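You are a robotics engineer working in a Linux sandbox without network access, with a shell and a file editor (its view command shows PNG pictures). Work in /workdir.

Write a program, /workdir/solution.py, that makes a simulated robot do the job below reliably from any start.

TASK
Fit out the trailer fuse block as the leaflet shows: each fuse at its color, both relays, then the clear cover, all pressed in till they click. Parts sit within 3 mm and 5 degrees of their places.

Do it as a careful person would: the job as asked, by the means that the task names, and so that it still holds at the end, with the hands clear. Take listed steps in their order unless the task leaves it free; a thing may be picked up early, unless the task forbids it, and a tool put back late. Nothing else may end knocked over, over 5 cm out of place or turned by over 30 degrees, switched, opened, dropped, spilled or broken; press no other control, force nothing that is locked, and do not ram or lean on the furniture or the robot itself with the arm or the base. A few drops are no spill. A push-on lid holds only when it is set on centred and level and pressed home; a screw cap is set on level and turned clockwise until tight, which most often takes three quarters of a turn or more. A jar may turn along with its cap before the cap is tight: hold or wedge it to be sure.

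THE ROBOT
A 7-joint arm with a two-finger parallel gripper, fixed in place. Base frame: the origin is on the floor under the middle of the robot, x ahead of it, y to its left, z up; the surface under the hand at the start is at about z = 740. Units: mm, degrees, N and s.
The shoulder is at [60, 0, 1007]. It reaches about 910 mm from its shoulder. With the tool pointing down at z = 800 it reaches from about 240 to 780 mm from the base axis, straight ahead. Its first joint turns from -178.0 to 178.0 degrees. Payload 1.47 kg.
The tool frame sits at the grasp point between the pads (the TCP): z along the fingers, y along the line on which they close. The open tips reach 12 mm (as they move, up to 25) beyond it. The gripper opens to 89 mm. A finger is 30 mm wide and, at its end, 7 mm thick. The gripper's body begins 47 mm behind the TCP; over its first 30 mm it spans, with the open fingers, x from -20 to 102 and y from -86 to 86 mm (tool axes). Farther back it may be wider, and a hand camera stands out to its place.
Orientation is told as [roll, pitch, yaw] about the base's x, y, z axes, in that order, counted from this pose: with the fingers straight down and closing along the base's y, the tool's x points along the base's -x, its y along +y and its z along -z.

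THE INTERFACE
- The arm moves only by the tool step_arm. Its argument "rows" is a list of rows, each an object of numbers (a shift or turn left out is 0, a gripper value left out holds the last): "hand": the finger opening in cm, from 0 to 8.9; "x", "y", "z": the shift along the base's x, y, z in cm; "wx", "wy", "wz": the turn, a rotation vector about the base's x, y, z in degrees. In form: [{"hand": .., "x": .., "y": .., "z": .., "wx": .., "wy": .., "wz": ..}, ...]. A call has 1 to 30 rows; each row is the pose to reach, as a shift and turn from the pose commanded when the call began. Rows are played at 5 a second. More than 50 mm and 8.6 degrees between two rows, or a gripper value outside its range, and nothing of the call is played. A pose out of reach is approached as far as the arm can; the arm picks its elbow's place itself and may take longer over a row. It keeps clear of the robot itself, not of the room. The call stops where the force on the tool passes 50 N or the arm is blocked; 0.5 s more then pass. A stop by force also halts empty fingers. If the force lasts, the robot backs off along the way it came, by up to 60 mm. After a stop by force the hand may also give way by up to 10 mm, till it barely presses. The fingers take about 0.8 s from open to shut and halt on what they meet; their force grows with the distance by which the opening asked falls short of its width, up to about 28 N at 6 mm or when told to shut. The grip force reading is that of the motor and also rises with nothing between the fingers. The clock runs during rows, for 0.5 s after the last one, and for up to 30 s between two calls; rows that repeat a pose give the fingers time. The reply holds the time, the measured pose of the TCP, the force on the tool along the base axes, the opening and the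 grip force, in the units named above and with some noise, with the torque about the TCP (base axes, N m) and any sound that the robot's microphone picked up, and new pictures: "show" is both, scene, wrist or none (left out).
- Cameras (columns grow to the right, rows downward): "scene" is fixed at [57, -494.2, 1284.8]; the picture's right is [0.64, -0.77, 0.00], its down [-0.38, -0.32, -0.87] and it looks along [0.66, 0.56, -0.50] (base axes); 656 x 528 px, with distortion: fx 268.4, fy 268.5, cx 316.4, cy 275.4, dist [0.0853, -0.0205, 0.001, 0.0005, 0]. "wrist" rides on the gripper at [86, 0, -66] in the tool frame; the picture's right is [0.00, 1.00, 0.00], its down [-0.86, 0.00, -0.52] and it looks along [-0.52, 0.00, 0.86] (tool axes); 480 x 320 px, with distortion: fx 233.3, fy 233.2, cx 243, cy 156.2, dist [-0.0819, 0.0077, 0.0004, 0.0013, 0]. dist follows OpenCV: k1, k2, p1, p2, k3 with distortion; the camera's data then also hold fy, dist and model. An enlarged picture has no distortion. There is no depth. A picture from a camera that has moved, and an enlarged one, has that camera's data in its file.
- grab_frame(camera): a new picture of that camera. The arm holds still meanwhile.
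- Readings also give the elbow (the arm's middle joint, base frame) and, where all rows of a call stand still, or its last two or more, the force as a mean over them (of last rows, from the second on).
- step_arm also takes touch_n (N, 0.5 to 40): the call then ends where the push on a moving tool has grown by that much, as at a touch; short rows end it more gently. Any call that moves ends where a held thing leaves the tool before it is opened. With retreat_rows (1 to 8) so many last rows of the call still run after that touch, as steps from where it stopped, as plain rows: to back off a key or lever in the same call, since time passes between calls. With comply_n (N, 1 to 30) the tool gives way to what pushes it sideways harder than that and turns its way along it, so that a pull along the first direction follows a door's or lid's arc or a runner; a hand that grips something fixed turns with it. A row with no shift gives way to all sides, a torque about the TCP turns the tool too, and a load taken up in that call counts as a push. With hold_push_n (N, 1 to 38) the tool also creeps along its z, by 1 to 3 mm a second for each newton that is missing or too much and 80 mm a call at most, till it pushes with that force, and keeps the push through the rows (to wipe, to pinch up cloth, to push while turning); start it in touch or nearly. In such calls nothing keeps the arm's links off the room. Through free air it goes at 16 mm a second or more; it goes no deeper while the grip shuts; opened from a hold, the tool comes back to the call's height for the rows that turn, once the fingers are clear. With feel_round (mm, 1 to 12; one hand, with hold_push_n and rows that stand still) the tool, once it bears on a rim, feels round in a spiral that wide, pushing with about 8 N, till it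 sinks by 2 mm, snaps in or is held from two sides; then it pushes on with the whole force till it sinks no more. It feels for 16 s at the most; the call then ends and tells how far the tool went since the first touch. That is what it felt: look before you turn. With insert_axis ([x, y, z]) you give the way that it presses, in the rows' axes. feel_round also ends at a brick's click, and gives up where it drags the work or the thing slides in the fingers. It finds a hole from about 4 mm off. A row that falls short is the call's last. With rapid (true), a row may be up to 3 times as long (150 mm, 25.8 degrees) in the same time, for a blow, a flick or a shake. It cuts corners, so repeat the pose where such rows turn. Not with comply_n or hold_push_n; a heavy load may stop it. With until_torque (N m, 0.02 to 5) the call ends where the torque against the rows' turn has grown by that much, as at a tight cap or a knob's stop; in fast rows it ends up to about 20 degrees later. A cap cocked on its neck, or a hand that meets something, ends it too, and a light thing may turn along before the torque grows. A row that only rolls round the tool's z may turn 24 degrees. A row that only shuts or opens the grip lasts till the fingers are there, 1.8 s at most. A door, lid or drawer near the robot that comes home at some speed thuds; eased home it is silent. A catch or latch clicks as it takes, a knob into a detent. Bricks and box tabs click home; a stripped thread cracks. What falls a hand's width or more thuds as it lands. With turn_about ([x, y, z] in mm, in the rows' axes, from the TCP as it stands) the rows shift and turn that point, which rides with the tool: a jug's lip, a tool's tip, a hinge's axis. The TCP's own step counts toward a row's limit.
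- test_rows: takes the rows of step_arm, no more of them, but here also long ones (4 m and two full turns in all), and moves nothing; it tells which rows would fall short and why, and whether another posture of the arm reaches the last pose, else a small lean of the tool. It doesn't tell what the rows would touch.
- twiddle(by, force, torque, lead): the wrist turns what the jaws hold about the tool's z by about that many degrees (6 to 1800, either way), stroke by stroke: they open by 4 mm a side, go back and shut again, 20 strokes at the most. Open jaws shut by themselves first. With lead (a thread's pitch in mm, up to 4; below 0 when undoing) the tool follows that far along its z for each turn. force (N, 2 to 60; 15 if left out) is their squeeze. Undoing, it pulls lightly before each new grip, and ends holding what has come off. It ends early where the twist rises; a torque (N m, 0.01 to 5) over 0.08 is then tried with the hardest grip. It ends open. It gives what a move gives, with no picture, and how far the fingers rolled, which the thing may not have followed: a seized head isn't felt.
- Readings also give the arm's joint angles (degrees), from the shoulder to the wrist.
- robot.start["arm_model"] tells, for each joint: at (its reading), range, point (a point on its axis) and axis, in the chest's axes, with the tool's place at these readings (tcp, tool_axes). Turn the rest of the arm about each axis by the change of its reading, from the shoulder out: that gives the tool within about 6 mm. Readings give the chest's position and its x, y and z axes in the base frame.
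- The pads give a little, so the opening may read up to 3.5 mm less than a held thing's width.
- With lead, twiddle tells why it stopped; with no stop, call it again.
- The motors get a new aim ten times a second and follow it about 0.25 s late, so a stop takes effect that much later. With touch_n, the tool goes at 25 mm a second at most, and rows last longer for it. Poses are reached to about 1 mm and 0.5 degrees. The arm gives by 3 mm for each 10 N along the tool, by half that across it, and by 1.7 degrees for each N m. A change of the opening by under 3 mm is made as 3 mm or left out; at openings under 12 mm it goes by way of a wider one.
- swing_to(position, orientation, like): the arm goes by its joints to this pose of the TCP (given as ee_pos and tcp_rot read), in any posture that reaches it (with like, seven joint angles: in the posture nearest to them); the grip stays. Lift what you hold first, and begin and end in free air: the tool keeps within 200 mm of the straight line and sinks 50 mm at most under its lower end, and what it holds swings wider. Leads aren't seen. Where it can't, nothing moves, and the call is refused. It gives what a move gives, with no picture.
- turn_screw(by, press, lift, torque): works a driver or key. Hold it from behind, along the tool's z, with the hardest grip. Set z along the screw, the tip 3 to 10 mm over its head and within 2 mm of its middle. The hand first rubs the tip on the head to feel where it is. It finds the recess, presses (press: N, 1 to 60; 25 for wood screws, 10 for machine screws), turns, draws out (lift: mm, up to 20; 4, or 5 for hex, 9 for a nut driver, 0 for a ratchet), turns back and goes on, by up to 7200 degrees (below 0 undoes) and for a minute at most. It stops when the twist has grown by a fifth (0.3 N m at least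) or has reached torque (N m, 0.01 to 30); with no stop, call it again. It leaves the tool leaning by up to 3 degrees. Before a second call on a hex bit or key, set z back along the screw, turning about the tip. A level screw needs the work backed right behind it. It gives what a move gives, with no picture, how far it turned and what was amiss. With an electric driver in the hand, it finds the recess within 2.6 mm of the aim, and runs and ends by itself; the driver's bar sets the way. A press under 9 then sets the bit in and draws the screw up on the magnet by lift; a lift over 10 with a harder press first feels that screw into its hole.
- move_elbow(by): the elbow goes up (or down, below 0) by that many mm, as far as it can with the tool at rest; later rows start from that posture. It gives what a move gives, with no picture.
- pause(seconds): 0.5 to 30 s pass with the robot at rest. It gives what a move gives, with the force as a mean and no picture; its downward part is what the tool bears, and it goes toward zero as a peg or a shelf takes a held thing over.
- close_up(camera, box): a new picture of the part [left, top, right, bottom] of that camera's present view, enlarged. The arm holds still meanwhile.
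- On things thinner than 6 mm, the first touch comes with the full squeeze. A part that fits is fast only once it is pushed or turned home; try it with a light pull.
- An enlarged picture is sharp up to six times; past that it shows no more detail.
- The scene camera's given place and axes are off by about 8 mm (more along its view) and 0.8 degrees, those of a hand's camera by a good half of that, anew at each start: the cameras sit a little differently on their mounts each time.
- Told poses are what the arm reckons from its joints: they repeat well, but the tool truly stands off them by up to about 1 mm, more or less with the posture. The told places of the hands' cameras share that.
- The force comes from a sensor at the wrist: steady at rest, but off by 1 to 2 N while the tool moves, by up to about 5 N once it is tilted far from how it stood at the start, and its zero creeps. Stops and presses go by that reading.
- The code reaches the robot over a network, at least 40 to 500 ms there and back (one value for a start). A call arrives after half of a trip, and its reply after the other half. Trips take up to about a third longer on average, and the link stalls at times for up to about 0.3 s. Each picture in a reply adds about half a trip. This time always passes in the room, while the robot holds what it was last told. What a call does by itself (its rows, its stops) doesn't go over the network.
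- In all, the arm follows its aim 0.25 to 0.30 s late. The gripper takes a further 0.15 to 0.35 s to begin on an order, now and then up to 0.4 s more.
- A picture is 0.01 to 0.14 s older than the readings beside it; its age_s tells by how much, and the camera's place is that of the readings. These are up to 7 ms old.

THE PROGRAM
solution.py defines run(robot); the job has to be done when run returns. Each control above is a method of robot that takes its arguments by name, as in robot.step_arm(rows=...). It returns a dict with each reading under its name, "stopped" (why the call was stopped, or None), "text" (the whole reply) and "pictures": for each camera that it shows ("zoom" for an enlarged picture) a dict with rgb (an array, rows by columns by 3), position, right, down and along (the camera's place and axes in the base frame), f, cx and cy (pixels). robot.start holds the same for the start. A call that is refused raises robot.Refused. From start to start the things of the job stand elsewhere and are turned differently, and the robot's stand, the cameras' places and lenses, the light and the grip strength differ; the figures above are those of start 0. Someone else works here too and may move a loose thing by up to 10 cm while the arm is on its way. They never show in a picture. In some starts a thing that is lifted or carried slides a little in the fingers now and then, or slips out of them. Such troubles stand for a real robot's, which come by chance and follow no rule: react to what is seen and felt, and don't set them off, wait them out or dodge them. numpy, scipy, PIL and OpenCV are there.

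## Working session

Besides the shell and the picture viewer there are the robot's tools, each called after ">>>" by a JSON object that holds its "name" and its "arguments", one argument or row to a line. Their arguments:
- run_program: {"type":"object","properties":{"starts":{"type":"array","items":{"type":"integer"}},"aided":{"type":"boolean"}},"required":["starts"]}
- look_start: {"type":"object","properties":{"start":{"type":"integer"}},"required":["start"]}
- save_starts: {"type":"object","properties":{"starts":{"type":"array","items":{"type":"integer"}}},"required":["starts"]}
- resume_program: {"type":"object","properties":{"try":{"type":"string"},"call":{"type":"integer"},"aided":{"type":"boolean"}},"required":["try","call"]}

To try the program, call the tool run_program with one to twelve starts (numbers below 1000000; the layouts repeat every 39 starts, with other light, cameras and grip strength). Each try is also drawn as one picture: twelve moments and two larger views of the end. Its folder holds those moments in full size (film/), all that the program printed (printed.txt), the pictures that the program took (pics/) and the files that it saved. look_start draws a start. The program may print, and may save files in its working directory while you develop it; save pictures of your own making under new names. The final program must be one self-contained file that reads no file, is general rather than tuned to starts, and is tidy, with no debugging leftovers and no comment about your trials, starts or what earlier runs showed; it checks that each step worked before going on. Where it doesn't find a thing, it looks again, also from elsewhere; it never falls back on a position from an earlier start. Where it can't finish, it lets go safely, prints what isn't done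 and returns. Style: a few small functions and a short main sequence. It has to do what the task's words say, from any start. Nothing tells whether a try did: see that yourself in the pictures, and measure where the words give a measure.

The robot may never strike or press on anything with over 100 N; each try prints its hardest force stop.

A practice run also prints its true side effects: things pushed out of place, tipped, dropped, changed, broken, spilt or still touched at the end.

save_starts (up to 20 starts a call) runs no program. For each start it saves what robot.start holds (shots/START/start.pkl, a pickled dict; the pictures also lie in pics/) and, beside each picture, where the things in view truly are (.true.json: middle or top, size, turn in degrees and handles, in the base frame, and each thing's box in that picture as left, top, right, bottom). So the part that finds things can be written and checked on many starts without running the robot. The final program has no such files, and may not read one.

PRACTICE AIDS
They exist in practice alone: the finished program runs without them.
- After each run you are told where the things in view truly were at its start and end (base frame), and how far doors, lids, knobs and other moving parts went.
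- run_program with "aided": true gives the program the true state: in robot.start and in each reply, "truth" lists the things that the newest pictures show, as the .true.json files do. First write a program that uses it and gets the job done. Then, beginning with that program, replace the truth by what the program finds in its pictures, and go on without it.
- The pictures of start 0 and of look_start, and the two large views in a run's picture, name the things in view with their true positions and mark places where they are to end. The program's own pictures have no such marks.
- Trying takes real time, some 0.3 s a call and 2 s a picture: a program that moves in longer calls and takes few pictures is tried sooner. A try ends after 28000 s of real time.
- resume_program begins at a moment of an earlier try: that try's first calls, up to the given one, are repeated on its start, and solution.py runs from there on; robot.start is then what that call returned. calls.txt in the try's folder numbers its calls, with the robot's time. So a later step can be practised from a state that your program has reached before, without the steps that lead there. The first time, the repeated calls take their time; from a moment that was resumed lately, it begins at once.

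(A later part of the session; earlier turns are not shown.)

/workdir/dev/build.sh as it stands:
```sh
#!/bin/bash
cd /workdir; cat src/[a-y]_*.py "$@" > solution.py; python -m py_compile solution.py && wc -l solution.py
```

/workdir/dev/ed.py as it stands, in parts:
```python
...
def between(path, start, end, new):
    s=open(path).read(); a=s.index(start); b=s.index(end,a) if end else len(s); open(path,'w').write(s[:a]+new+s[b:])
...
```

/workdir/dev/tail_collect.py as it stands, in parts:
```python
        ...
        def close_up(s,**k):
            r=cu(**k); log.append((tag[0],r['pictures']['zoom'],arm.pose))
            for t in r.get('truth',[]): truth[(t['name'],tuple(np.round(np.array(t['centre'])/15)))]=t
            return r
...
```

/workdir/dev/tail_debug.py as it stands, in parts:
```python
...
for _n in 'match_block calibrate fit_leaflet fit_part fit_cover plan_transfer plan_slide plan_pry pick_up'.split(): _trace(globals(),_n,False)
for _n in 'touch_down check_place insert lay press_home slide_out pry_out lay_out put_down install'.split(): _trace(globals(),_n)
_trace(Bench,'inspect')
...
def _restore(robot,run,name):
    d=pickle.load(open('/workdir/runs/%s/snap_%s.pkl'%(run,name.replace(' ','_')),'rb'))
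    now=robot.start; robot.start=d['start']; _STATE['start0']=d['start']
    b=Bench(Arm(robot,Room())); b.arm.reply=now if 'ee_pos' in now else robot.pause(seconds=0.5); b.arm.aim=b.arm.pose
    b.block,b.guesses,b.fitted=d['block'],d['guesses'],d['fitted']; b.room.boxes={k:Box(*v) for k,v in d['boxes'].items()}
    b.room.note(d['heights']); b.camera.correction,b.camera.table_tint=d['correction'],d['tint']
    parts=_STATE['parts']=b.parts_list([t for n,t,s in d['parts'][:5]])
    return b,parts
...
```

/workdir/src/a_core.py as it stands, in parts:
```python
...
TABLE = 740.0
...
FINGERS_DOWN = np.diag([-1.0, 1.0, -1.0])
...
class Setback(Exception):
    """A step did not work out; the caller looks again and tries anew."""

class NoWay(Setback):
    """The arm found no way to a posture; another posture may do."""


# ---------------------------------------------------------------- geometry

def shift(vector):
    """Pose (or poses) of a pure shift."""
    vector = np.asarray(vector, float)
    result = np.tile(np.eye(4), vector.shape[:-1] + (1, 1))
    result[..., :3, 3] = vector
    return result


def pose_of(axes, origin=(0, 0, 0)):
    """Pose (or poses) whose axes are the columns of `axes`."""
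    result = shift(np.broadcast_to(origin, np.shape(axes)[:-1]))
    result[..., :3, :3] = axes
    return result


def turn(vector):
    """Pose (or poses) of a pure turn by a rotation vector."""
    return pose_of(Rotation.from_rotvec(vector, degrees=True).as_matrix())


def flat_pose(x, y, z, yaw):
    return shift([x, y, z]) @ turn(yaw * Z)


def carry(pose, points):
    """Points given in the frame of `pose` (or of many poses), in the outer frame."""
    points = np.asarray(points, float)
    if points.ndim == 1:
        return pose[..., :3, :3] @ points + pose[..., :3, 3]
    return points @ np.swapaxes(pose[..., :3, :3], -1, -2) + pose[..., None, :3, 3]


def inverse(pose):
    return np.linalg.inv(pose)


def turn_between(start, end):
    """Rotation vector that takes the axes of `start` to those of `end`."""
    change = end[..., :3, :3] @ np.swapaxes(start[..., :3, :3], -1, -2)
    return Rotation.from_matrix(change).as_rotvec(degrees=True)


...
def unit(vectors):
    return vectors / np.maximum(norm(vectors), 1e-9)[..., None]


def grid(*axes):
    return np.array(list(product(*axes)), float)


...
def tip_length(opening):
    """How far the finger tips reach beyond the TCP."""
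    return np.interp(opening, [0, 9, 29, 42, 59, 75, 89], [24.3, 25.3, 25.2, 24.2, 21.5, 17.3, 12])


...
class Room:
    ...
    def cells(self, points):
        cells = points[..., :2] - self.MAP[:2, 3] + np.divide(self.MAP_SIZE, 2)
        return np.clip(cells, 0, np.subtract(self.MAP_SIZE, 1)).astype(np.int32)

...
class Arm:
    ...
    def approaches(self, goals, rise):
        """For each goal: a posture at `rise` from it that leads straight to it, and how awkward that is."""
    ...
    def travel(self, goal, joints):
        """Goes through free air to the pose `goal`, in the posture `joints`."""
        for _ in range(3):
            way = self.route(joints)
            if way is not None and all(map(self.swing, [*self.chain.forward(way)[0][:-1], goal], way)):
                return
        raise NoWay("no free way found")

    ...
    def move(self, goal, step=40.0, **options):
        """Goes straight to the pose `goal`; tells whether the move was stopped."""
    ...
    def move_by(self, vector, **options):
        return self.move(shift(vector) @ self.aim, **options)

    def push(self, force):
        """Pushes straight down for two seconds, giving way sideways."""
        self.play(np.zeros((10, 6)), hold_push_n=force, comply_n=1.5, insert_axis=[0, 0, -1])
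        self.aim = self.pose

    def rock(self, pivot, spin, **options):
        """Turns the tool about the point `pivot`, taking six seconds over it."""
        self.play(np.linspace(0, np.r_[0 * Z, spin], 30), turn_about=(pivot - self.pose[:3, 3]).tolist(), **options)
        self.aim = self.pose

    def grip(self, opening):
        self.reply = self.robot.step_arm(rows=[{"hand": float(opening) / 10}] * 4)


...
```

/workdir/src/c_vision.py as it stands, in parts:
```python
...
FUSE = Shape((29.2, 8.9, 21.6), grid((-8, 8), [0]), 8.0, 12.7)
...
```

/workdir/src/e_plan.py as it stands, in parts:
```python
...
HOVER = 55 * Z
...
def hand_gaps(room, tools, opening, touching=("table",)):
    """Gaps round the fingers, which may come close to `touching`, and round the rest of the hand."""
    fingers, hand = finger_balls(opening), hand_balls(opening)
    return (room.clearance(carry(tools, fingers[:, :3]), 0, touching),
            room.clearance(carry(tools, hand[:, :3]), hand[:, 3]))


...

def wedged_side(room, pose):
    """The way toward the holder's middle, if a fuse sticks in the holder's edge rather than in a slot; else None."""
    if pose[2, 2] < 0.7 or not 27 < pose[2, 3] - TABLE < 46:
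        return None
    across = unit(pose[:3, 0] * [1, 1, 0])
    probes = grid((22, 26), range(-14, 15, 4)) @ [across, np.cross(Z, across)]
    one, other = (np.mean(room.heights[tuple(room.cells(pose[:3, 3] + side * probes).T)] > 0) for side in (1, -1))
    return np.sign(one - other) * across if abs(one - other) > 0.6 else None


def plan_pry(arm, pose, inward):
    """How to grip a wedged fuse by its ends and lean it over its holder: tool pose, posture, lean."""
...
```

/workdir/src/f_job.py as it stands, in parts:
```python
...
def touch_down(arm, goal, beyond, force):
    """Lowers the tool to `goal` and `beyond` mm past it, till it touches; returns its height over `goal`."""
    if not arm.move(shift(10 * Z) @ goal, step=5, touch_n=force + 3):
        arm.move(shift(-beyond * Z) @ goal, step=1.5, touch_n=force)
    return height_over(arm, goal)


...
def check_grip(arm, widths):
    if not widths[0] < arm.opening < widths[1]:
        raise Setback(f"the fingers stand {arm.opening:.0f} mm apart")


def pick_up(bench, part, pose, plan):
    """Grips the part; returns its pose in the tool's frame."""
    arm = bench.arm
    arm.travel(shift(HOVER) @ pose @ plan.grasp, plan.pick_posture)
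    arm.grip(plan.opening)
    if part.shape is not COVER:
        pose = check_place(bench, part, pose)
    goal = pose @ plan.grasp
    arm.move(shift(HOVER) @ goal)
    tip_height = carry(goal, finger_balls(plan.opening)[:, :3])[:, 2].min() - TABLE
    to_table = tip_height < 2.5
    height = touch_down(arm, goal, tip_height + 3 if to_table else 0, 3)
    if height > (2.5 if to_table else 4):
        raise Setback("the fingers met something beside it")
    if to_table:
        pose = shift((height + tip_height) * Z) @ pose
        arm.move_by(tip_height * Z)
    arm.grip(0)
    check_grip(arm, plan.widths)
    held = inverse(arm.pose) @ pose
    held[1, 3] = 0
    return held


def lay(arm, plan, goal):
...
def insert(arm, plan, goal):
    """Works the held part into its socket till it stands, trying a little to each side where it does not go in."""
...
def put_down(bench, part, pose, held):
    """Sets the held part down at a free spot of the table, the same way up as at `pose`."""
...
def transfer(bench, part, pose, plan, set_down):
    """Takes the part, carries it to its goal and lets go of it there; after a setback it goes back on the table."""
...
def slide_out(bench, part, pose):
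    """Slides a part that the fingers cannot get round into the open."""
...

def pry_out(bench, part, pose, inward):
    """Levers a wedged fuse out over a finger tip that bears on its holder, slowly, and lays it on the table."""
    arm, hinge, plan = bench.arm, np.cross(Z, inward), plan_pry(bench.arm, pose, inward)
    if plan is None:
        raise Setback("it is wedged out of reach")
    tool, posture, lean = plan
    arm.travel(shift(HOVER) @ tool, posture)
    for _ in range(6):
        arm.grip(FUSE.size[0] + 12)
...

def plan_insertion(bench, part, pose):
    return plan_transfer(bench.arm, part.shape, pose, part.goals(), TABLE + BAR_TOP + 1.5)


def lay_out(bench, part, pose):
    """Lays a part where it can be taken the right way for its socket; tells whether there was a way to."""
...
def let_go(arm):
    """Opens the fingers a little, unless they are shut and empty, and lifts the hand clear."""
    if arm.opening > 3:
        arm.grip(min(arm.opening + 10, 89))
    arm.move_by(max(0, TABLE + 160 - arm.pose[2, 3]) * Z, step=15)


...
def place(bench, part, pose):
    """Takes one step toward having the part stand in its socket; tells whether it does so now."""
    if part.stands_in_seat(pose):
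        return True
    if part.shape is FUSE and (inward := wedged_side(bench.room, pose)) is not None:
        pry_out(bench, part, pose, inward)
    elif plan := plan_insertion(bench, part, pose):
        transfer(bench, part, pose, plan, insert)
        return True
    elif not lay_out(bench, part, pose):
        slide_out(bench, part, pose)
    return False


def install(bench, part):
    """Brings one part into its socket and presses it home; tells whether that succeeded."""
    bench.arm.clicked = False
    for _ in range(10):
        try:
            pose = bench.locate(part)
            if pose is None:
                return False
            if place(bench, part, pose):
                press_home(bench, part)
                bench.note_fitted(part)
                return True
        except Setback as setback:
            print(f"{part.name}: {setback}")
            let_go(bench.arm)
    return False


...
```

>>> {"name": "resume_program", "arguments": {
  "try": "028_start23",
  "call": 191,
  "aided": true
}}

```text
start 23: the program ran to its end; ended at 345 s after 38 calls; force stops 0; side effects: fb yellow is still touched; picture: runs/029_start23/film.png
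truly, at the start (base frame, mm): red fuse middle [417.0, 391.0, 744.0], turned -132.0 degrees; yellow fuse middle [598.0, 321.0, 765.0], turned -89.0 degrees; green fuse middle [508.0, 304.0, 744.0], turned 118.0 degrees; orange fuse middle [398.0, 213.0, 744.0], turned -112.0 degrees; blue fuse middle [452.0, 72.0, 744.0], turned 52.0 degrees; relay middle [432.0, -177.0, 752.0], turned -40.0 degrees; relay middle [617.0, -355.0, 752.0], turned -120.0 degrees; fuse block cover middle [729.0, -354.0, 765.0], turned -102.0 degrees; relay holder middle [555.0, -280.0, 750.0], turned -90.0 degrees
truly, at the end (base frame, mm): red fuse middle [417.0, 391.0, 744.0], turned -132.0 degrees; yellow fuse middle [598.0, 321.0, 782.0], turned -89.0 degrees; green fuse middle [580.0, 52.0, 786.0], turned 90.0 degrees; orange fuse middle [398.0, 213.0, 744.0], turned -112.0 degrees; blue fuse middle [581.0, 28.0, 786.0], turned -90.0 degrees; relay middle [432.0, -177.0, 752.0], turned -40.0 degrees; relay middle [617.0, -355.0, 752.0], turned -120.0 degrees; fuse block cover middle [729.0, -354.0, 765.0], turned -102.0 degrees; purple fuse middle [597.0, 254.0, 781.0], turned -88.0 degrees; fuse holder middle [598.0, 237.0, 766.0], turned -88.0 degrees; leaflet middle [845.0, 11.0, 873.0], turned -82.0 degrees
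start [596.7, 321.2, 788.9] [0.0, 1.9, -179.1] [0.3, 0.0, 0.2] [-0.03, 0.05, -0.07] 9.2
up0 [596.5, 321.1, 790.1] [-0.2, 1.9, -179.0] [0.2, -0.2, -0.8] [0.17, 0.03, 0.0] 8.8
up1 [596.4, 321.4, 791.8] [-0.2, 1.9, -179.0] [0.0, -0.1, -1.8] [0.15, 0.0, -0.01] 8.8
up2 [596.5, 321.3, 793.3] [-0.2, 1.9, -179.0] [0.0, -0.1, -1.9] [0.14, 0.01, -0.01] 8.8
up3 [596.5, 321.5, 794.5] [-0.2, 1.9, -179.0] [0.3, -0.1, -1.9] [0.15, 0.05, 0.0] 8.8
roll-2 [596.7, 322.2, 794.9] [1.6, 2.1, -178.9] [0.3, 0.0, -2.0] [0.14, 0.04, -0.01] 8.8
roll-4 [596.8, 322.7, 794.6] [3.5, 2.0, -178.7] [0.2, 0.1, -1.8] [0.13, 0.03, -0.01] 8.8
roll-6 [596.8, 324.1, 794.4] [5.7, 1.9, -178.7] [0.2, 0.1, -1.8] [0.14, 0.03, -0.02] 8.8
roll-3 [596.7, 323.2, 794.2] [2.9, 2.0, -178.8] [0.2, 0.0, -1.9] [0.14, 0.04, -0.01] 8.8
roll0 [596.6, 320.9, 794.3] [-0.2, 2.3, -179.0] [0.1, -0.1, -1.7] [0.15, 0.03, -0.01] 8.8
roll3 [596.4, 319.7, 795.3] [-2.5, 1.9, -178.9] [0.7, 0.8, 0.1] [-0.23, 0.1, 0.03] 8.8
roll6 [596.7, 318.3, 795.5] [-4.9, 2.2, -179.1] [0.3, -1.4, 1.4] [-0.56, 0.07, -0.01] 9.7
roll0 [596.4, 321.2, 795.0] [-0.4, 2.2, -178.9] [0.2, -0.1, -2.0] [0.16, 0.03, -0.02] 8.8
up0 [596.6, 321.4, 796.4] [-0.4, 2.2, -178.9] [0.2, 0.0, -2.0] [0.15, 0.04, -0.01] 8.8
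up1 [596.7, 321.4, 798.4] [-0.4, 2.1, -178.9] [0.2, 0.1, -1.9] [0.13, 0.04, -0.01] 8.8
up2 [596.3, 320.8, 800.6] [-0.4, 2.1, -178.9] [-0.1, 0.0, -1.9] [0.14, 0.0, -0.01] 8.8
up3 [596.6, 320.9, 802.5] [-0.4, 2.1, -178.9] [0.1, 0.1, -1.7] [0.13, 0.01, -0.01] 8.8
up4 [596.8, 321.3, 804.8] [-0.4, 2.1, -178.9] [0.1, -0.1, -1.8] [0.15, 0.02, -0.01] 8.8
up5 [596.7, 321.3, 806.1] [-0.4, 2.1, -178.9] [0.2, -0.1, -1.7] [0.15, 0.03, -0.01] 8.8
```

```bash
cd /workdir && cat > dev/exp4.py <<'E'

def _experiment(robot):
    b,parts=_restore(robot,'028_start23','yellow fuse')
    arm=b.arm
    def rd(t,pic=False):
        r=arm.reply; s=''
        if pic:
            th=robot.close_up(camera='wrist',box=[0,0,480,320])['truth']; th=th['things'] if isinstance(th,dict) else th
            s=[(x['name'][:6],x['centre'],x['tilt']) for x in th if x['name'] in('yellow fuse','fuse holder')]
        print(t,r['ee_pos'],r['tcp_rot'],r['contact_force'],r['wrist_torque'],r['grip_width'],s)
    arm.grip(20); arm.move(pose_of((turn(-1.9*Y)@arm.aim)[:3,:3],arm.aim[:3,3]))
    arm.move_by(-10*Z,step=1,touch_n=3); arm.move_by(Z); arm.grip(0); rd('grip',True)
    inward=-Y; hinge=np.cross(Z,inward)
    tips=carry(arm.pose,tip_length(arm.opening)*Z)
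    for k in range(8):
        arm.rock(tips+(arm.opening/2+7)*inward,5*hinge,hold_push_n=14,insert_axis=[0,0,-1]); rd('rock%d'%k,k%2)
    arm.push(1.5); arm.move_by(15*Z,step=2); rd('up',True)
E
dev/build.sh dev/tail_debug.py dev/exp4.py
```

```text
1464 solution.py
```

>>> {"name": "resume_program", "arguments": {
  "try": "028_start23",
  "call": 191,
  "aided": true
}}

```text
start 23: the program ran to its end; ended at 363 s after 21 calls; force stops 0; side effects: fb yellow is still touched; picture: runs/030_start23/film.png
truly, at the start (base frame, mm): red fuse middle [417.0, 391.0, 744.0], turned -132.0 degrees; yellow fuse middle [598.0, 321.0, 765.0], turned -89.0 degrees; green fuse middle [508.0, 304.0, 744.0], turned 118.0 degrees; orange fuse middle [398.0, 213.0, 744.0], turned -112.0 degrees; blue fuse middle [452.0, 72.0, 744.0], turned 52.0 degrees; relay middle [432.0, -177.0, 752.0], turned -40.0 degrees; relay middle [617.0, -355.0, 752.0], turned -120.0 degrees; fuse block cover middle [729.0, -354.0, 765.0], turned -102.0 degrees; relay holder middle [555.0, -280.0, 750.0], turned -90.0 degrees
truly, at the end (base frame, mm): red fuse middle [417.0, 391.0, 744.0], turned -132.0 degrees; yellow fuse middle [599.0, 315.0, 781.0], turned -89.0 degrees; green fuse middle [580.0, 52.0, 786.0], turned 90.0 degrees; orange fuse middle [398.0, 213.0, 744.0], turned -112.0 degrees; blue fuse middle [581.0, 28.0, 786.0], turned -90.0 degrees; relay middle [432.0, -177.0, 752.0], turned -40.0 degrees; relay middle [617.0, -355.0, 752.0], turned -120.0 degrees; fuse block cover middle [729.0, -354.0, 765.0], turned -102.0 degrees; purple fuse middle [597.0, 247.0, 774.0], turned -89.0 degrees; fuse holder middle [597.0, 231.0, 758.0], turned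 -89.0 degrees; leaflet middle [845.0, 11.0, 873.0], turned -82.0 degrees
grip [596.4, 321.5, 787.2] [0.0, 3.8, -179.1] [0.2, -0.2, 0.0] [0.01, 0.05, -0.03] 9.2 [('yellow', [598.0, 321.0, 765.0], 0), ('fuse h', [597.0, 236.0, 750.0], 0)]
rock0 [598.4, 321.1, 786.5] [-3.7, 4.3, -179.4] [-2.8, -0.8, 13.2] [-0.77, 0.32, -0.06] 9.9 
rock1 [598.4, 320.1, 787.0] [-8.6, 4.1, -179.4] [-2.0, 1.1, 14.4] [-0.93, 0.48, -0.05] 11.7 [('yellow', [600.0, 322.0, 765.0], 0), ('fuse h', [599.0, 237.0, 750.0], 0)]
rock2 [598.5, 318.4, 787.7] [-13.6, 4.2, -179.8] [-1.7, 2.3, 13.9] [-0.86, 0.51, 0.12] 13.2 
rock3 [598.5, 317.0, 788.5] [-18.8, 4.3, -180.0] [-0.9, 3.8, 13.3] [-0.82, 0.46, -0.09] 14.3 [('yellow', [600.0, 322.0, 766.0], 0), ('fuse h', [599.0, 237.0, 750.0], 0)]
rock4 [599.0, 314.5, 788.9] [-23.8, 4.1, 179.6] [-1.2, 3.5, 13.6] [-0.77, 0.3, -0.07] 16.1 
rock5 [598.9, 312.5, 789.1] [-28.9, 4.1, 179.3] [-0.2, 4.3, 12.8] [-0.7, 0.18, -0.12] 17.2 [('yellow', [601.0, 321.0, 766.0], 1), ('fuse h', [599.0, 236.0, 750.0], 0)]
rock6 [600.9, 305.4, 789.8] [-34.0, 4.2, 178.7] [0.7, -0.4, 15.1] [-0.64, 0.18, 0.01] 18.5 
rock7 [600.8, 303.6, 789.6] [-38.9, 4.0, 178.5] [1.1, -0.4, 14.1] [-0.61, 0.16, -0.02] 19.1 [('yellow', [603.0, 316.0, 767.0], 2), ('fuse h', [600.0, 230.0, 750.0], 0)]
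up [597.1, 302.8, 805.4] [-35.7, 3.9, 179.2] [-0.2, -1.8, 0.3] [-0.24, -0.06, 0.02] 16.5 [('yellow', [599.0, 315.0, 781.0], 5), ('fuse h', [597.0, 231.0, 758.0], 4)]
```

```bash
cd /workdir && cat > dev/exp4.py <<'E'

def _experiment(robot):
    b,parts=_restore(robot,'028_start23','yellow fuse')
    arm=b.arm
    def rd(t,pic=False):
        r=arm.reply; s=''
        if pic:
            th=robot.close_up(camera='wrist',box=[0,0,480,320])['truth']; th=th['things'] if isinstance(th,dict) else th
            s=[(x['name'][:6],x['centre'],x['tilt']) for x in th if x['name'] in('yellow fuse','fuse holder')]
        print(t,r['ee_pos'],r['tcp_rot'],r['contact_force'],r['wrist_torque'],r['grip_width'],s)
    arm.grip(20); arm.move_by(HOVER)
    pose=flat_pose(597.4,321.2,771.9,1); inward=pose[:3,0]
    tool,posture,lean=plan_pry(arm,pose,inward)
    arm.travel(shift(HOVER)@tool,posture); arm.grip(41)
    for side in (1,-1,1,-1):
        arm.grip(41)
        touch_down(arm,tool,5,3); arm.move_by(Z); arm.grip(0); rd('grip',True)
        out=side*inward; hinge=np.cross(Z,out)
        tips=carry(arm.pose,tip_length(arm.opening)*Z)
        blade=carry(inverse(arm.pose),tips-12*out-6*Z)
        for k in range(4):
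            arm.rock(tips+(arm.opening/2+7)*out,4*hinge,hold_push_n=32,insert_axis=[0,0,-1]); rd('rock%d'%k,k%2)
        arm.push(1.5)
        for left in (2,1):
            arm.rock(carry(arm.pose,blade),turn_between(arm.pose,tool)/left)
        rd('back',True)
        tool[:2,3]=arm.pose[:2,3]
        arm.move_by(15*Z); rd('up')
        if arm.reply['contact_force'][2]>-1: break
        arm.move_by(-25*Z,step=2,touch_n=3)
E
dev/build.sh dev/tail_debug.py dev/exp4.py
```

```text
1477 solution.py
```

>>> {"name": "resume_program", "arguments": {
  "try": "028_start23",
  "call": 191,
  "aided": true
}}

```text
start 23: the program ran to its end; ended at 526 s after 79 calls; force stops 0; side effects: fb yellow is still touched; picture: runs/031_start23/film.png
truly, at the start (base frame, mm): red fuse middle [417.0, 391.0, 744.0], turned -132.0 degrees; yellow fuse middle [598.0, 321.0, 765.0], turned -89.0 degrees; green fuse middle [508.0, 304.0, 744.0], turned 118.0 degrees; orange fuse middle [398.0, 213.0, 744.0], turned -112.0 degrees; blue fuse middle [452.0, 72.0, 744.0], turned 52.0 degrees; relay middle [432.0, -177.0, 752.0], turned -40.0 degrees; relay middle [617.0, -355.0, 752.0], turned -120.0 degrees; fuse block cover middle [729.0, -354.0, 765.0], turned -102.0 degrees; relay holder middle [555.0, -280.0, 750.0], turned -90.0 degrees
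truly, at the end (base frame, mm): red fuse middle [417.0, 391.0, 744.0], turned -132.0 degrees; yellow fuse middle [590.0, 318.0, 777.0], turned -89.0 degrees; green fuse middle [580.0, 52.0, 786.0], turned 90.0 degrees; orange fuse middle [398.0, 213.0, 744.0], turned -112.0 degrees; blue fuse middle [581.0, 28.0, 786.0], turned -90.0 degrees; relay middle [432.0, -177.0, 752.0], turned -40.0 degrees; relay middle [617.0, -355.0, 752.0], turned -120.0 degrees; fuse block cover middle [729.0, -354.0, 765.0], turned -102.0 degrees; purple fuse middle [590.0, 250.0, 769.0], turned -88.0 degrees; fuse holder middle [587.0, 232.0, 755.0], turned -88.0 degrees; leaflet middle [845.0, 11.0, 873.0], turned -82.0 degrees
.5, 31.4] [-0.22, 1.56, 0.26] 29.3 [('yellow', [598.0, 322.0, 768.0], 5), ('fuse h', [599.0, 237.0, 751.0], 2)]
rock2 [593.9, 322.2, 788.9] [-10.0, -0.2, 91.4] [-9.1, -6.7, 31.4] [-0.21, 1.54, 0.26] 29.3 
rock3 [591.2, 322.0, 790.1] [-14.1, -0.2, 91.4] [-10.4, -6.7, 31.9] [-0.23, 1.53, 0.22] 29.3 [('yellow', [596.0, 322.0, 771.0], 13), ('fuse h', [599.0, 237.0, 753.0], 5)]
back [593.6, 319.4, 792.5] [0.1, 0.2, 91.0] [0.4, -0.2, 0.4] [0.04, -0.08, -0.01] 29.3 [('yellow', [593.0, 319.0, 773.0], 1), ('fuse h', [591.0, 234.0, 755.0], 8)]
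up [593.2, 319.0, 807.3] [0.3, 0.1, 91.0] [-0.3, 0.2, -1.6] [0.12, -0.04, -0.01] 29.3 
grip [593.8, 319.3, 785.1] [0.0, 0.1, 90.9] [0.2, 0.2, 0.2] [-0.03, -0.08, -0.03] 31.2 [('yellow', [594.0, 320.0, 769.0], 7), ('fuse h', [593.0, 235.0, 750.0], 0)]
rock0 [600.6, 322.6, 785.8] [1.6, -0.3, 90.9] [-9.8, -4.7, 32.3] [-0.22, -0.69, -0.06] 30.4 
rock1 [603.3, 322.8, 787.5] [5.5, -0.3, 90.8] [-8.5, -5.0, 33.6] [-0.25, -0.68, -0.02] 30.4 [('yellow', [602.0, 323.0, 771.0], 1), ('fuse h', [599.0, 238.0, 752.0], 3)]
rock2 [606.3, 323.0, 788.8] [9.5, -0.4, 90.7] [-6.8, -3.7, 33.3] [-0.24, -0.62, -0.24] 29.9 
rock3 [608.8, 322.6, 790.0] [12.9, -0.4, 90.7] [-3.3, -1.9, 31.4] [-0.3, -0.75, -0.26] 29.7 [('yellow', [605.0, 323.0, 773.0], 10), ('fuse h', [600.0, 238.0, 754.0], 7)]
back [594.1, 319.3, 793.1] [0.1, 0.0, 90.8] [0.1, 0.1, -1.5] [0.12, 0.03, -0.02] 29.3 [('yellow', [594.0, 320.0, 776.0], 1), ('fuse h', [593.0, 235.0, 755.0], 6)]
up [594.2, 319.4, 808.1] [-0.1, 0.4, 90.8] [0.3, 0.3, -1.6] [0.1, 0.05, -0.02] 29.3 
grip [594.3, 319.5, 785.3] [0.1, 0.4, 90.8] [-0.3, 0.2, 0.6] [0.01, 0.09, -0.01] 29.9 [('yellow', [594.0, 320.0, 770.0], 4), ('fuse h', [593.0, 235.0, 750.0], 0)]
rock0 [596.2, 320.9, 785.6] [-2.4, -0.1, 91.0] [-7.7, -5.5, 32.0] [-0.1, 1.62, 0.0] 29.7 
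rock1 [594.0, 320.8, 787.2] [-6.4, -0.1, 91.1] [-8.0, -5.8, 32.3] [-0.16, 1.63, 0.03] 29.3 [('yellow', [596.0, 322.0, 772.0], 5), ('fuse h', [596.0, 237.0, 751.0], 1)]
rock2 [591.2, 320.9, 788.9] [-10.6, -0.2, 91.2] [-8.3, -5.7, 31.3] [-0.19, 1.58, 0.22] 29.3 
rock3 [588.7, 321.0, 790.2] [-14.5, -0.1, 91.1] [-9.2, -6.4, 31.7] [-0.12, 1.58, 0.23] 29.3 [('yellow', [593.0, 322.0, 775.0], 13), ('fuse h', [595.0, 237.0, 752.0], 4)]
back [590.2, 316.6, 793.0] [-0.1, 0.1, 91.2] [-0.3, 0.0, 0.4] [-0.05, -0.09, 0.0] 28.8 [('yellow', [590.0, 317.0, 777.0], 1), ('fuse h', [588.0, 232.0, 755.0], 9)]
up [589.4, 316.9, 807.7] [0.0, -0.1, 91.2] [-0.1, 0.1, -1.8] [0.13, -0.01, -0.02] 28.8
```

```bash
cd /workdir && cat > dev/exp4.py <<'E'

def _experiment(robot):
    b,parts=_restore(robot,'028_start23','yellow fuse')
    arm=b.arm
    def rd(t,pic=False):
        r=arm.reply; s=''
        if pic:
            th=robot.close_up(camera='wrist',box=[0,0,480,320])['truth']; th=th['things'] if isinstance(th,dict) else th
            s=[(x['name'][:1],x['centre'],x['tilt']) for x in th if x['name'] in('yellow fuse','fuse holder')]
        print(t,r['ee_pos'],r['tcp_rot'],r['contact_force'],r['wrist_torque'],r['grip_width'],s)
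    arm.grip(20); arm.move_by(HOVER)
    pose=flat_pose(597.4,321.2,771.9,1); inward=-pose[:3,1]; hinge=np.cross(Z,inward)
    tool,posture,lean=plan_pry(arm,pose,pose[:3,0])
    arm.travel(shift(HOVER)@tool,posture); arm.grip(41)
    tool=shift(9*inward)@tool; arm.move(shift(HOVER)@tool)
    for side in range(2):
        arm.grip(41)
        touch_down(arm,tool,5,3); arm.grip(0); rd('grip',True)
        corner=carry(inverse(arm.pose),carry(arm.pose,tip_length(arm.opening)*Z)+15*inward)
        for k in range(6):
            arm.rock(carry(arm.pose,corner),5*hinge,hold_push_n=14,insert_axis=[0,0,-1]); rd('rock%d'%k,k%2)
        arm.push(1.5)
        arm.move_by(15*Z); rd('up',True)
        if arm.reply['contact_force'][2]>-1: break
        arm.move_by(-25*Z,step=2,touch_n=3); arm.grip(41); arm.move_by(20*Z); arm.move(shift(25*Z)@tool)
E
dev/build.sh dev/tail_debug.py dev/exp4.py
```

```text
1472 solution.py
```

>>> {"name": "resume_program", "arguments": {
  "try": "028_start23",
  "call": 191,
  "aided": true
}}

```text
start 23: the program ran to its end; ended at 425 s after 50 calls; force stops 0; side effects: none; picture: runs/032_start23/film.png
truly, at the start (base frame, mm): red fuse middle [417.0, 391.0, 744.0], turned -132.0 degrees; yellow fuse middle [598.0, 321.0, 765.0], turned -89.0 degrees; green fuse middle [508.0, 304.0, 744.0], turned 118.0 degrees; orange fuse middle [398.0, 213.0, 744.0], turned -112.0 degrees; blue fuse middle [452.0, 72.0, 744.0], turned 52.0 degrees; relay middle [432.0, -177.0, 752.0], turned -40.0 degrees; relay middle [617.0, -355.0, 752.0], turned -120.0 degrees; fuse block cover middle [729.0, -354.0, 765.0], turned -102.0 degrees; relay holder middle [555.0, -280.0, 750.0], turned -90.0 degrees
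truly, at the end (base frame, mm): red fuse middle [417.0, 391.0, 744.0], turned -132.0 degrees; yellow fuse middle [597.0, 318.0, 771.0], turned -90.0 degrees; green fuse middle [580.0, 52.0, 786.0], turned 90.0 degrees; orange fuse middle [398.0, 213.0, 744.0], turned -112.0 degrees; blue fuse middle [581.0, 28.0, 786.0], turned -90.0 degrees; relay middle [432.0, -177.0, 752.0], turned -40.0 degrees; relay middle [617.0, -355.0, 752.0], turned -120.0 degrees; fuse block cover middle [729.0, -354.0, 765.0], turned -102.0 degrees; purple fuse middle [596.0, 250.0, 765.0], turned -89.0 degrees; fuse holder middle [596.0, 232.0, 750.0], turned -89.0 degrees; leaflet middle [845.0, 11.0, 873.0], turned -82.0 degrees
grip [598.2, 312.2, 785.1] [0.0, -0.1, 91.1] [0.1, 0.8, 2.5] [0.01, 0.0, -0.02] 28.8 [('y', [598.0, 320.0, 765.0], 0), ('f', [597.0, 235.0, 750.0], 0)]
rock0 [598.6, 310.8, 785.6] [0.0, -3.6, 91.0] [-4.3, -0.2, 14.3] [-0.84, 0.18, -0.04] 28.8 
rock1 [598.6, 308.5, 786.8] [0.0, -8.8, 91.0] [-3.3, -0.3, 13.9] [-0.85, 0.13, -0.02] 28.8 [('y', [598.0, 321.0, 766.0], 0), ('f', [598.0, 235.0, 750.0], 0)]
rock2 [598.6, 306.2, 787.6] [-0.2, -13.6, 91.0] [-2.9, -0.4, 14.1] [-0.77, 0.22, -0.07] 28.8 
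rock3 [598.8, 303.6, 788.5] [-0.2, -19.0, 91.1] [-3.6, -0.4, 14.2] [-0.74, 0.27, -0.01] 28.8 [('y', [598.0, 321.0, 767.0], 0), ('f', [598.0, 235.0, 750.0], 0)]
rock4 [599.0, 301.4, 788.6] [-0.3, -23.9, 91.3] [-3.3, -1.0, 14.5] [-0.62, 0.32, -0.03] 28.8 
rock5 [599.0, 298.9, 789.1] [-0.2, -29.0, 91.4] [-1.4, -0.1, 14.1] [-0.59, 0.22, -0.05] 28.8 [('y', [599.0, 321.0, 768.0], 0), ('f', [598.0, 235.0, 750.0], 0)]
up [597.9, 297.3, 803.2] [0.1, -28.9, 91.1] [-0.5, -0.5, -2.0] [0.17, -0.06, -0.03] 28.8 [('y', [597.0, 319.0, 782.0], 0), ('f', [596.0, 234.0, 764.0], 0)]
grip [598.3, 312.8, 785.4] [-0.1, 0.0, 91.1] [0.0, 0.7, 2.6] [0.01, 0.0, 0.0] 28.8 [('y', [598.0, 318.0, 768.0], 0), ('f', [597.0, 233.0, 750.0], 0)]
rock0 [598.4, 311.6, 785.7] [0.0, -3.3, 91.1] [-3.0, 0.6, 12.4] [-0.93, 0.21, -0.05] 28.8 
rock1 [598.3, 309.3, 786.9] [-0.1, -8.5, 91.2] [-4.4, -0.3, 14.5] [-0.86, 0.32, -0.05] 28.8 [('y', [598.0, 318.0, 769.0], 0), ('f', [597.0, 233.0, 750.0], 0)]
rock2 [598.7, 306.8, 787.7] [0.0, -13.5, 91.2] [-5.1, -0.7, 15.0] [-0.74, 0.1, -0.07] 29.3 
rock3 [598.6, 304.0, 788.5] [-0.1, -18.8, 91.2] [-5.2, -0.9, 14.9] [-0.69, 0.2, -0.1] 29.3 [('y', [599.0, 318.0, 770.0], 0), ('f', [597.0, 233.0, 750.0], 0)]
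rock4 [598.8, 301.6, 788.9] [-0.2, -24.1, 91.3] [-3.1, 0.7, 13.0] [-0.58, 0.25, -0.08] 29.3 
rock5 [598.7, 299.5, 789.2] [-0.2, -28.9, 91.3] [-3.1, 1.0, 13.6] [-0.57, 0.17, -0.14] 29.3 [('y', [599.0, 318.0, 771.0], 1), ('f', [597.0, 233.0, 750.0], 0)]
up [597.9, 298.6, 803.9] [0.2, -28.4, 91.0] [-0.6, -0.4, -1.6] [0.14, -0.06, -0.05] 29.3 [('y', [598.0, 317.0, 786.0], 1), ('f', [596.0, 232.0, 764.0], 1)]
```

```bash
cd /workdir; cat > /tmp/a.py <<'E'
import re,glob,numpy as np,ast
for f in sorted(glob.glob('/workdir/runs/02[28]_*/log.txt')):
    L=open(f).read().split('\n'); rows=[]
    for a,b in zip(L,L[1:]):
        if ' swing' in a and ' step_' in b and 'touch' not in b:
            m=re.search(r'\] (\[[^\]]*\]) F (\[[^\]]*\])',b)
            if m:
                r=ast.literal_eval(m.group(1)); F=ast.literal_eval(m.group(2))
                t=np.degrees(np.arccos(np.cos(np.radians(r[0]))*np.cos(np.radians(r[1])))); rows.append((t,F[2]))
    rows=np.array(rows); s=''
    for lo,hi in ((0,8),(8,22),(22,40),(40,90)):
        k=(rows[:,0]>=lo)&(rows[:,0]<hi)
        if k.any(): s+=' %d-%d: n%d %.2f+-%.2f |'%(lo,hi,k.sum(),rows[k,1].mean(),rows[k,1].std())
    print(f.split('/')[-2],s)
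E
python /tmp/a.py
```

```text
022_start26  0-8: n8 -0.03+-0.30 | 8-22: n32 0.10+-0.19 | 22-40: n36 0.14+-0.26 | 40-90: n27 0.21+-0.27 |
022_start6  0-8: n5 -0.06+-0.08 | 8-22: n22 0.05+-0.24 | 22-40: n64 0.03+-0.23 | 40-90: n11 0.01+-0.36 |
022_start7  0-8: n8 0.23+-0.18 | 8-22: n32 0.21+-0.29 | 22-40: n45 0.30+-0.24 | 40-90: n25 0.25+-0.25 |
022_start8  0-8: n6 -0.40+-0.47 | 8-22: n26 -0.47+-0.28 | 22-40: n27 -0.71+-0.37 | 40-90: n20 -0.50+-0.41 |
028_start18  8-22: n20 -0.20+-0.10 | 22-40: n14 -0.26+-0.24 | 40-90: n10 -0.56+-0.21 |
028_start23  0-8: n17 -0.85+-0.94 | 8-22: n26 -0.01+-0.14 | 22-40: n15 0.04+-0.17 | 40-90: n18 0.07+-0.17 |
028_start3  0-8: n6 -0.50+-0.29 | 8-22: n28 -0.38+-0.43 | 22-40: n23 -0.50+-0.32 | 40-90: n22 -0.51+-0.32 |
028_start30  0-8: n5 0.06+-0.19 | 8-22: n24 -0.11+-0.18 | 22-40: n24 -0.07+-0.25 | 40-90: n26 0.27+-0.39 |
```

```bash
cd /workdir && python - <<'E'
import sys; sys.path.insert(0,'dev'); from ed import *
between(E,'def wedged_side(',None,'''def plan_pry(arm, pose):
    """How to grip a wedged fuse by its ends and lean the hand along its holder: tool pose, posture, way to lean."""
    options = []
    for way, flip in product(np.outer((1, -1), unit(pose[:3, 1] * [1, 1, 0])), (1, -1)):
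        hinge, corner = np.cross(Z, way), np.r_[pose[:2, 3], TABLE + 20] + 24 * way
        tool = pose_of(np.transpose([flip * way, -flip * hinge, -Z]), corner - 15 * way + tip_length(29) * Z)
        both = np.array([tool, shift(corner) @ turn(30 * hinge) @ shift(-corner) @ tool])
        postures, awkward = arm.approaches(both, HOVER)
        ahead = corner + grid(range(0, 61, 10), (-20, 0, 20)) @ [way, hinge]
        support = np.mean(arm.room.heights[tuple(arm.room.cells(ahead).T)] > 0)
        gap = np.min(hand_gaps(arm.room, shift(5 * Z) @ both, 29))
        options.append((awkward.sum() - 1000 * support - 100 * min(gap, 3), tool, postures[0], way))
    cost, *plan = min(options, key=lambda option: option[0])
    return plan if np.isfinite(cost) else None
''')
sub(A,'''class NoWay(Setback):
    """The arm found no way to a posture; another posture may do."""
''','''class NoWay(Setback):
    """The arm found no way to a posture; another posture may do."""


class Wedged(Setback):
    """A fuse sits so tight that its holder lifts with it."""
''')
sub(F,'''def pick_up(''','''def lifts_holder(arm, unloaded):
    """Lifts the gripped fuse a little; if the weight shows that its holder comes along, sets it back and says so."""
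    arm.move_by(16 * Z, step=4, touch_n=30)
    heavy = unloaded - arm.reply["contact_force"][2] > 1
    if heavy:
        arm.move_by(-20 * Z, step=2, touch_n=3)
    return heavy


def pick_up(''')
sub(F,'''    arm.move(shift(HOVER) @ goal)
    tip_height''','''    arm.move(shift(HOVER) @ goal)
    unloaded = arm.reply["contact_force"][2]
    tip_height''')
sub(F,'''    held[1, 3] = 0
''','''    held[1, 3] = 0
    if part.shape is FUSE and pose[2, 2] > 0.7 and lifts_holder(arm, unloaded):
        raise Wedged("it sticks in its holder")
''')
between(F,'def pry_out(','def plan_insertion(','''def pry_out(bench, part, pose):
    """Levers a wedged fuse up, slowly, over the finger tips, which bear on its holder; once free, it is laid down."""
    arm, plan = bench.arm, plan_pry(bench.arm, pose)
    if plan is None:
        raise Setback("it is wedged out of reach")
    tool, posture, way = plan
    arm.travel(shift(HOVER) @ tool, posture)
    for _ in range(3):
        arm.grip(FUSE.size[0] + 12)
        arm.move(shift(20 * Z) @ tool, step=5)
        unloaded = arm.reply["contact_force"][2]
        if abs(touch_down(arm, tool, 5, 3)) > 4.5:
            raise Setback("the fingers did not land on the holder")
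        arm.grip(0)
        check_grip(arm, (FUSE.size[0] - 4, FUSE.size[0] + 4))
        corner = tip_length(arm.opening) * Z + 15 * way @ arm.pose[:3, :3]
        for _ in range(6):
            arm.rock(carry(arm.pose, corner), 5 * np.cross(Z, way), hold_push_n=14, insert_axis=[0, 0, -1])
        arm.push(1.5)
        if not lifts_holder(arm, unloaded):
            held = turn(90 * Z) @ pose_of(FINGERS_DOWN)
            put_down(bench, part, tool @ held, held)
            bench.guesses[part.tint][0] = np.r_[arm.pose[:2, 3], TABLE + 15]
            break
    let_go(arm)


''')
sub(F,'''    if part.shape is FUSE and (inward := wedged_side(bench.room, pose)) is not None:
        pry_out(bench, part, pose, inward)
    elif plan := plan_insertion(bench, part, pose):
        transfer(bench, part, pose, plan, insert)
        return True
    elif not lay_out(bench, part, pose):
        slide_out(bench, part, pose)
    return False
''','''    try:
        if plan := plan_insertion(bench, part, pose):
            transfer(bench, part, pose, plan, insert)
            return True
        if not lay_out(bench, part, pose):
            slide_out(bench, part, pose)
    except Wedged:
        let_go(bench.arm)
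        pry_out(bench, part, pose)
    return False
''')
sub(F,'for _ in range(10):\n        try:\n            pose = bench.locate','for _ in range(12):\n        try:\n            pose = bench.locate')
sub(T,"'touch_down check_place","'touch_down lifts_holder check_place")
E
dev/build.sh dev/tail_debug.py
```

```text
1451 solution.py
```

>>> {"name": "run_program", "arguments": {
  "starts": [3,18,23,36],
  "aided": true
}}

```text
start 3: the program ran to its end; ended at 1310 s after 751 calls; force stops 1, the hardest at 50 N; side effects: none; picture: runs/033_start3/film.png
truly, at the start (base frame, mm): red fuse middle [500.0, 321.0, 744.0], turned 176.0 degrees; yellow fuse middle [716.0, 263.0, 744.0], turned -79.0 degrees; green fuse middle [425.0, 64.0, 744.0], turned 134.0 degrees; orange fuse middle [514.0, 88.0, 744.0], turned 130.0 degrees; blue fuse middle [645.0, 114.0, 765.0], turned 85.0 degrees; relay middle [435.0, -220.0, 752.0], turned 130.0 degrees; relay middle [387.0, -365.0, 752.0], turned -26.0 degrees; fuse block cover middle [655.0, -448.0, 765.0], turned -83.0 degrees; purple fuse middle [608.0, 150.0, 765.0], turned -95.0 degrees; fuse holder middle [606.0, 133.0, 750.0], turned -95.0 degrees
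truly, at the end (base frame, mm): red fuse middle [581.0, -120.0, 786.0], turned -90.0 degrees; yellow fuse middle [581.0, -96.0, 786.0], turned -90.0 degrees; green fuse middle [581.0, -48.0, 786.0], turned 90.0 degrees; orange fuse middle [580.0, -144.0, 786.0], turned 90.0 degrees; blue fuse middle [581.0, -72.0, 786.0], turned 90.0 degrees; relay middle [580.0, -225.0, 789.0], turned -90.0 degrees; relay middle [581.0, -182.0, 789.0], turned -90.0 degrees; fuse block cover middle [580.0, -140.0, 790.0], turned -90.0 degrees; relay holder middle [555.0, -380.0, 750.0], turned -90.0 degrees; purple fuse middle [608.0, 149.0, 765.0], turned -96.0 degrees; fuse holder middle [606.0, 131.0, 750.0], turned -96.0 degrees; leaflet middle [838.0, -23.0, 873.0], turned -108.0 degrees
orange fuse: the held thing left the tool; the commanded pose is now the measured one
cover: it does not go in
cover: it does not go in
The fuse block is fitted out.

start 18: the program ran to its end; ended at 1005 s after 550 calls; force stops 3, the hardest at 50 N; side effects: none; picture: runs/033_start18/film.png
truly, at the start (base frame, mm): red fuse middle [559.0, 135.0, 765.0], turned 90.0 degrees; yellow fuse middle [688.0, 40.0, 744.0], turned -94.0 degrees; green fuse middle [458.0, -31.0, 744.0], turned -160.0 degrees; orange fuse middle [661.0, -59.0, 744.0], turned 163.0 degrees; blue fuse middle [400.0, -172.0, 744.0], turned -144.0 degrees; relay middle [452.0, -348.0, 752.0], turned -27.0 degrees; relay middle [395.0, -435.0, 752.0], turned -144.0 degrees; fuse block cover middle [655.0, -515.0, 765.0], turned -83.0 degrees; purple fuse middle [590.0, 68.0, 765.0], turned -90.0 degrees; fuse holder middle [590.0, 50.0, 750.0], turned -90.0 degrees
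truly, at the end (base frame, mm): red fuse middle [580.0, -220.0, 785.0], turned -90.0 degrees; yellow fuse middle [580.0, -196.0, 785.0], turned -90.0 degrees; green fuse middle [580.0, -148.0, 785.0], turned -90.0 degrees; orange fuse middle [580.0, -244.0, 785.0], turned -90.0 degrees; blue fuse middle [580.0, -172.0, 785.0], turned -90.0 degrees; relay middle [580.0, -282.0, 789.0], turned -90.0 degrees; relay middle [580.0, -325.0, 789.0], turned -90.0 degrees; fuse block cover middle [580.0, -240.0, 790.0], turned -90.0 degrees; leaflet middle [841.0, -262.0, 873.0], turned -83.0 degrees; purple fuse middle [590.0, 66.0, 765.0], turned -90.0 degrees; relay holder middle [555.0, -480.0, 750.0], turned -90.0 degrees; fuse holder middle [590.0, 49.0, 750.0], turned -90.0 degrees
The fuse block is fitted out.

start 23: the program ran to its end; ended at 980 s after 563 calls; force stops 0; side effects: none; picture: runs/033_start23/film.png
truly, at the start (base frame, mm): red fuse middle [417.0, 391.0, 744.0], turned -132.0 degrees; yellow fuse middle [598.0, 321.0, 765.0], turned -89.0 degrees; green fuse middle [508.0, 304.0, 744.0], turned 118.0 degrees; orange fuse middle [398.0, 213.0, 744.0], turned -112.0 degrees; blue fuse middle [452.0, 72.0, 744.0], turned 52.0 degrees; relay middle [432.0, -177.0, 752.0], turned -40.0 degrees; relay middle [617.0, -355.0, 752.0], turned -120.0 degrees; fuse block cover middle [729.0, -354.0, 765.0], turned -102.0 degrees; relay holder middle [555.0, -280.0, 750.0], turned -90.0 degrees
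truly, at the end (base frame, mm): 
red fuse: the held thing left the tool; the commanded pose is now the measured one
Not done: red fuse, orange fuse, relay 1, relay 2, cover

start 36: the program ran to its end; ended at 881 s after 528 calls; force stops 0; side effects: none; picture: runs/033_start36/film.png
truly, at the start (base frame, mm): red fuse middle [655.0, 250.0, 765.0], turned -96.0 degrees; yellow fuse middle [389.0, 77.0, 744.0], turned -3.0 degrees; green fuse middle [393.0, 9.0, 744.0], turned 56.0 degrees; orange fuse middle [517.0, 62.0, 744.0], turned 85.0 degrees; blue fuse middle [636.0, 76.0, 765.0], turned -96.0 degrees; relay middle [468.0, -308.0, 752.0], turned -99.0 degrees; relay middle [461.0, -375.0, 752.0], turned -38.0 degrees; fuse block cover middle [570.0, -557.0, 765.0], turned -160.0 degrees; purple fuse middle [647.0, 181.0, 765.0], turned -96.0 degrees; fuse holder middle [645.0, 163.0, 750.0], turned -96.0 degrees
truly, at the end (base frame, mm): red fuse middle [580.0, -120.0, 785.0], turned -90.0 degrees; yellow fuse middle [580.0, -96.0, 786.0], turned -90.0 degrees; green fuse middle [580.0, -48.0, 786.0], turned 90.0 degrees; orange fuse middle [580.0, -144.0, 786.0], turned -90.0 degrees; blue fuse middle [580.0, -72.0, 785.0], turned -90.0 degrees; relay middle [580.0, -182.0, 789.0], turned -90.0 degrees; relay middle [580.0, -225.0, 789.0], turned -90.0 degrees; fuse block cover middle [580.0, -140.0, 790.0], turned -90.0 degrees; leaflet middle [829.0, -34.0, 873.0], turned -95.0 degrees; relay holder middle [555.0, -380.0, 750.0], turned -90.0 degrees; fuse holder middle [645.0, 163.0, 750.0], turned -96.0 degrees; purple fuse middle [647.0, 181.0, 765.0], turned -96.0 degrees
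relay 2: it is no longer where it was
The fuse block is fitted out.
```

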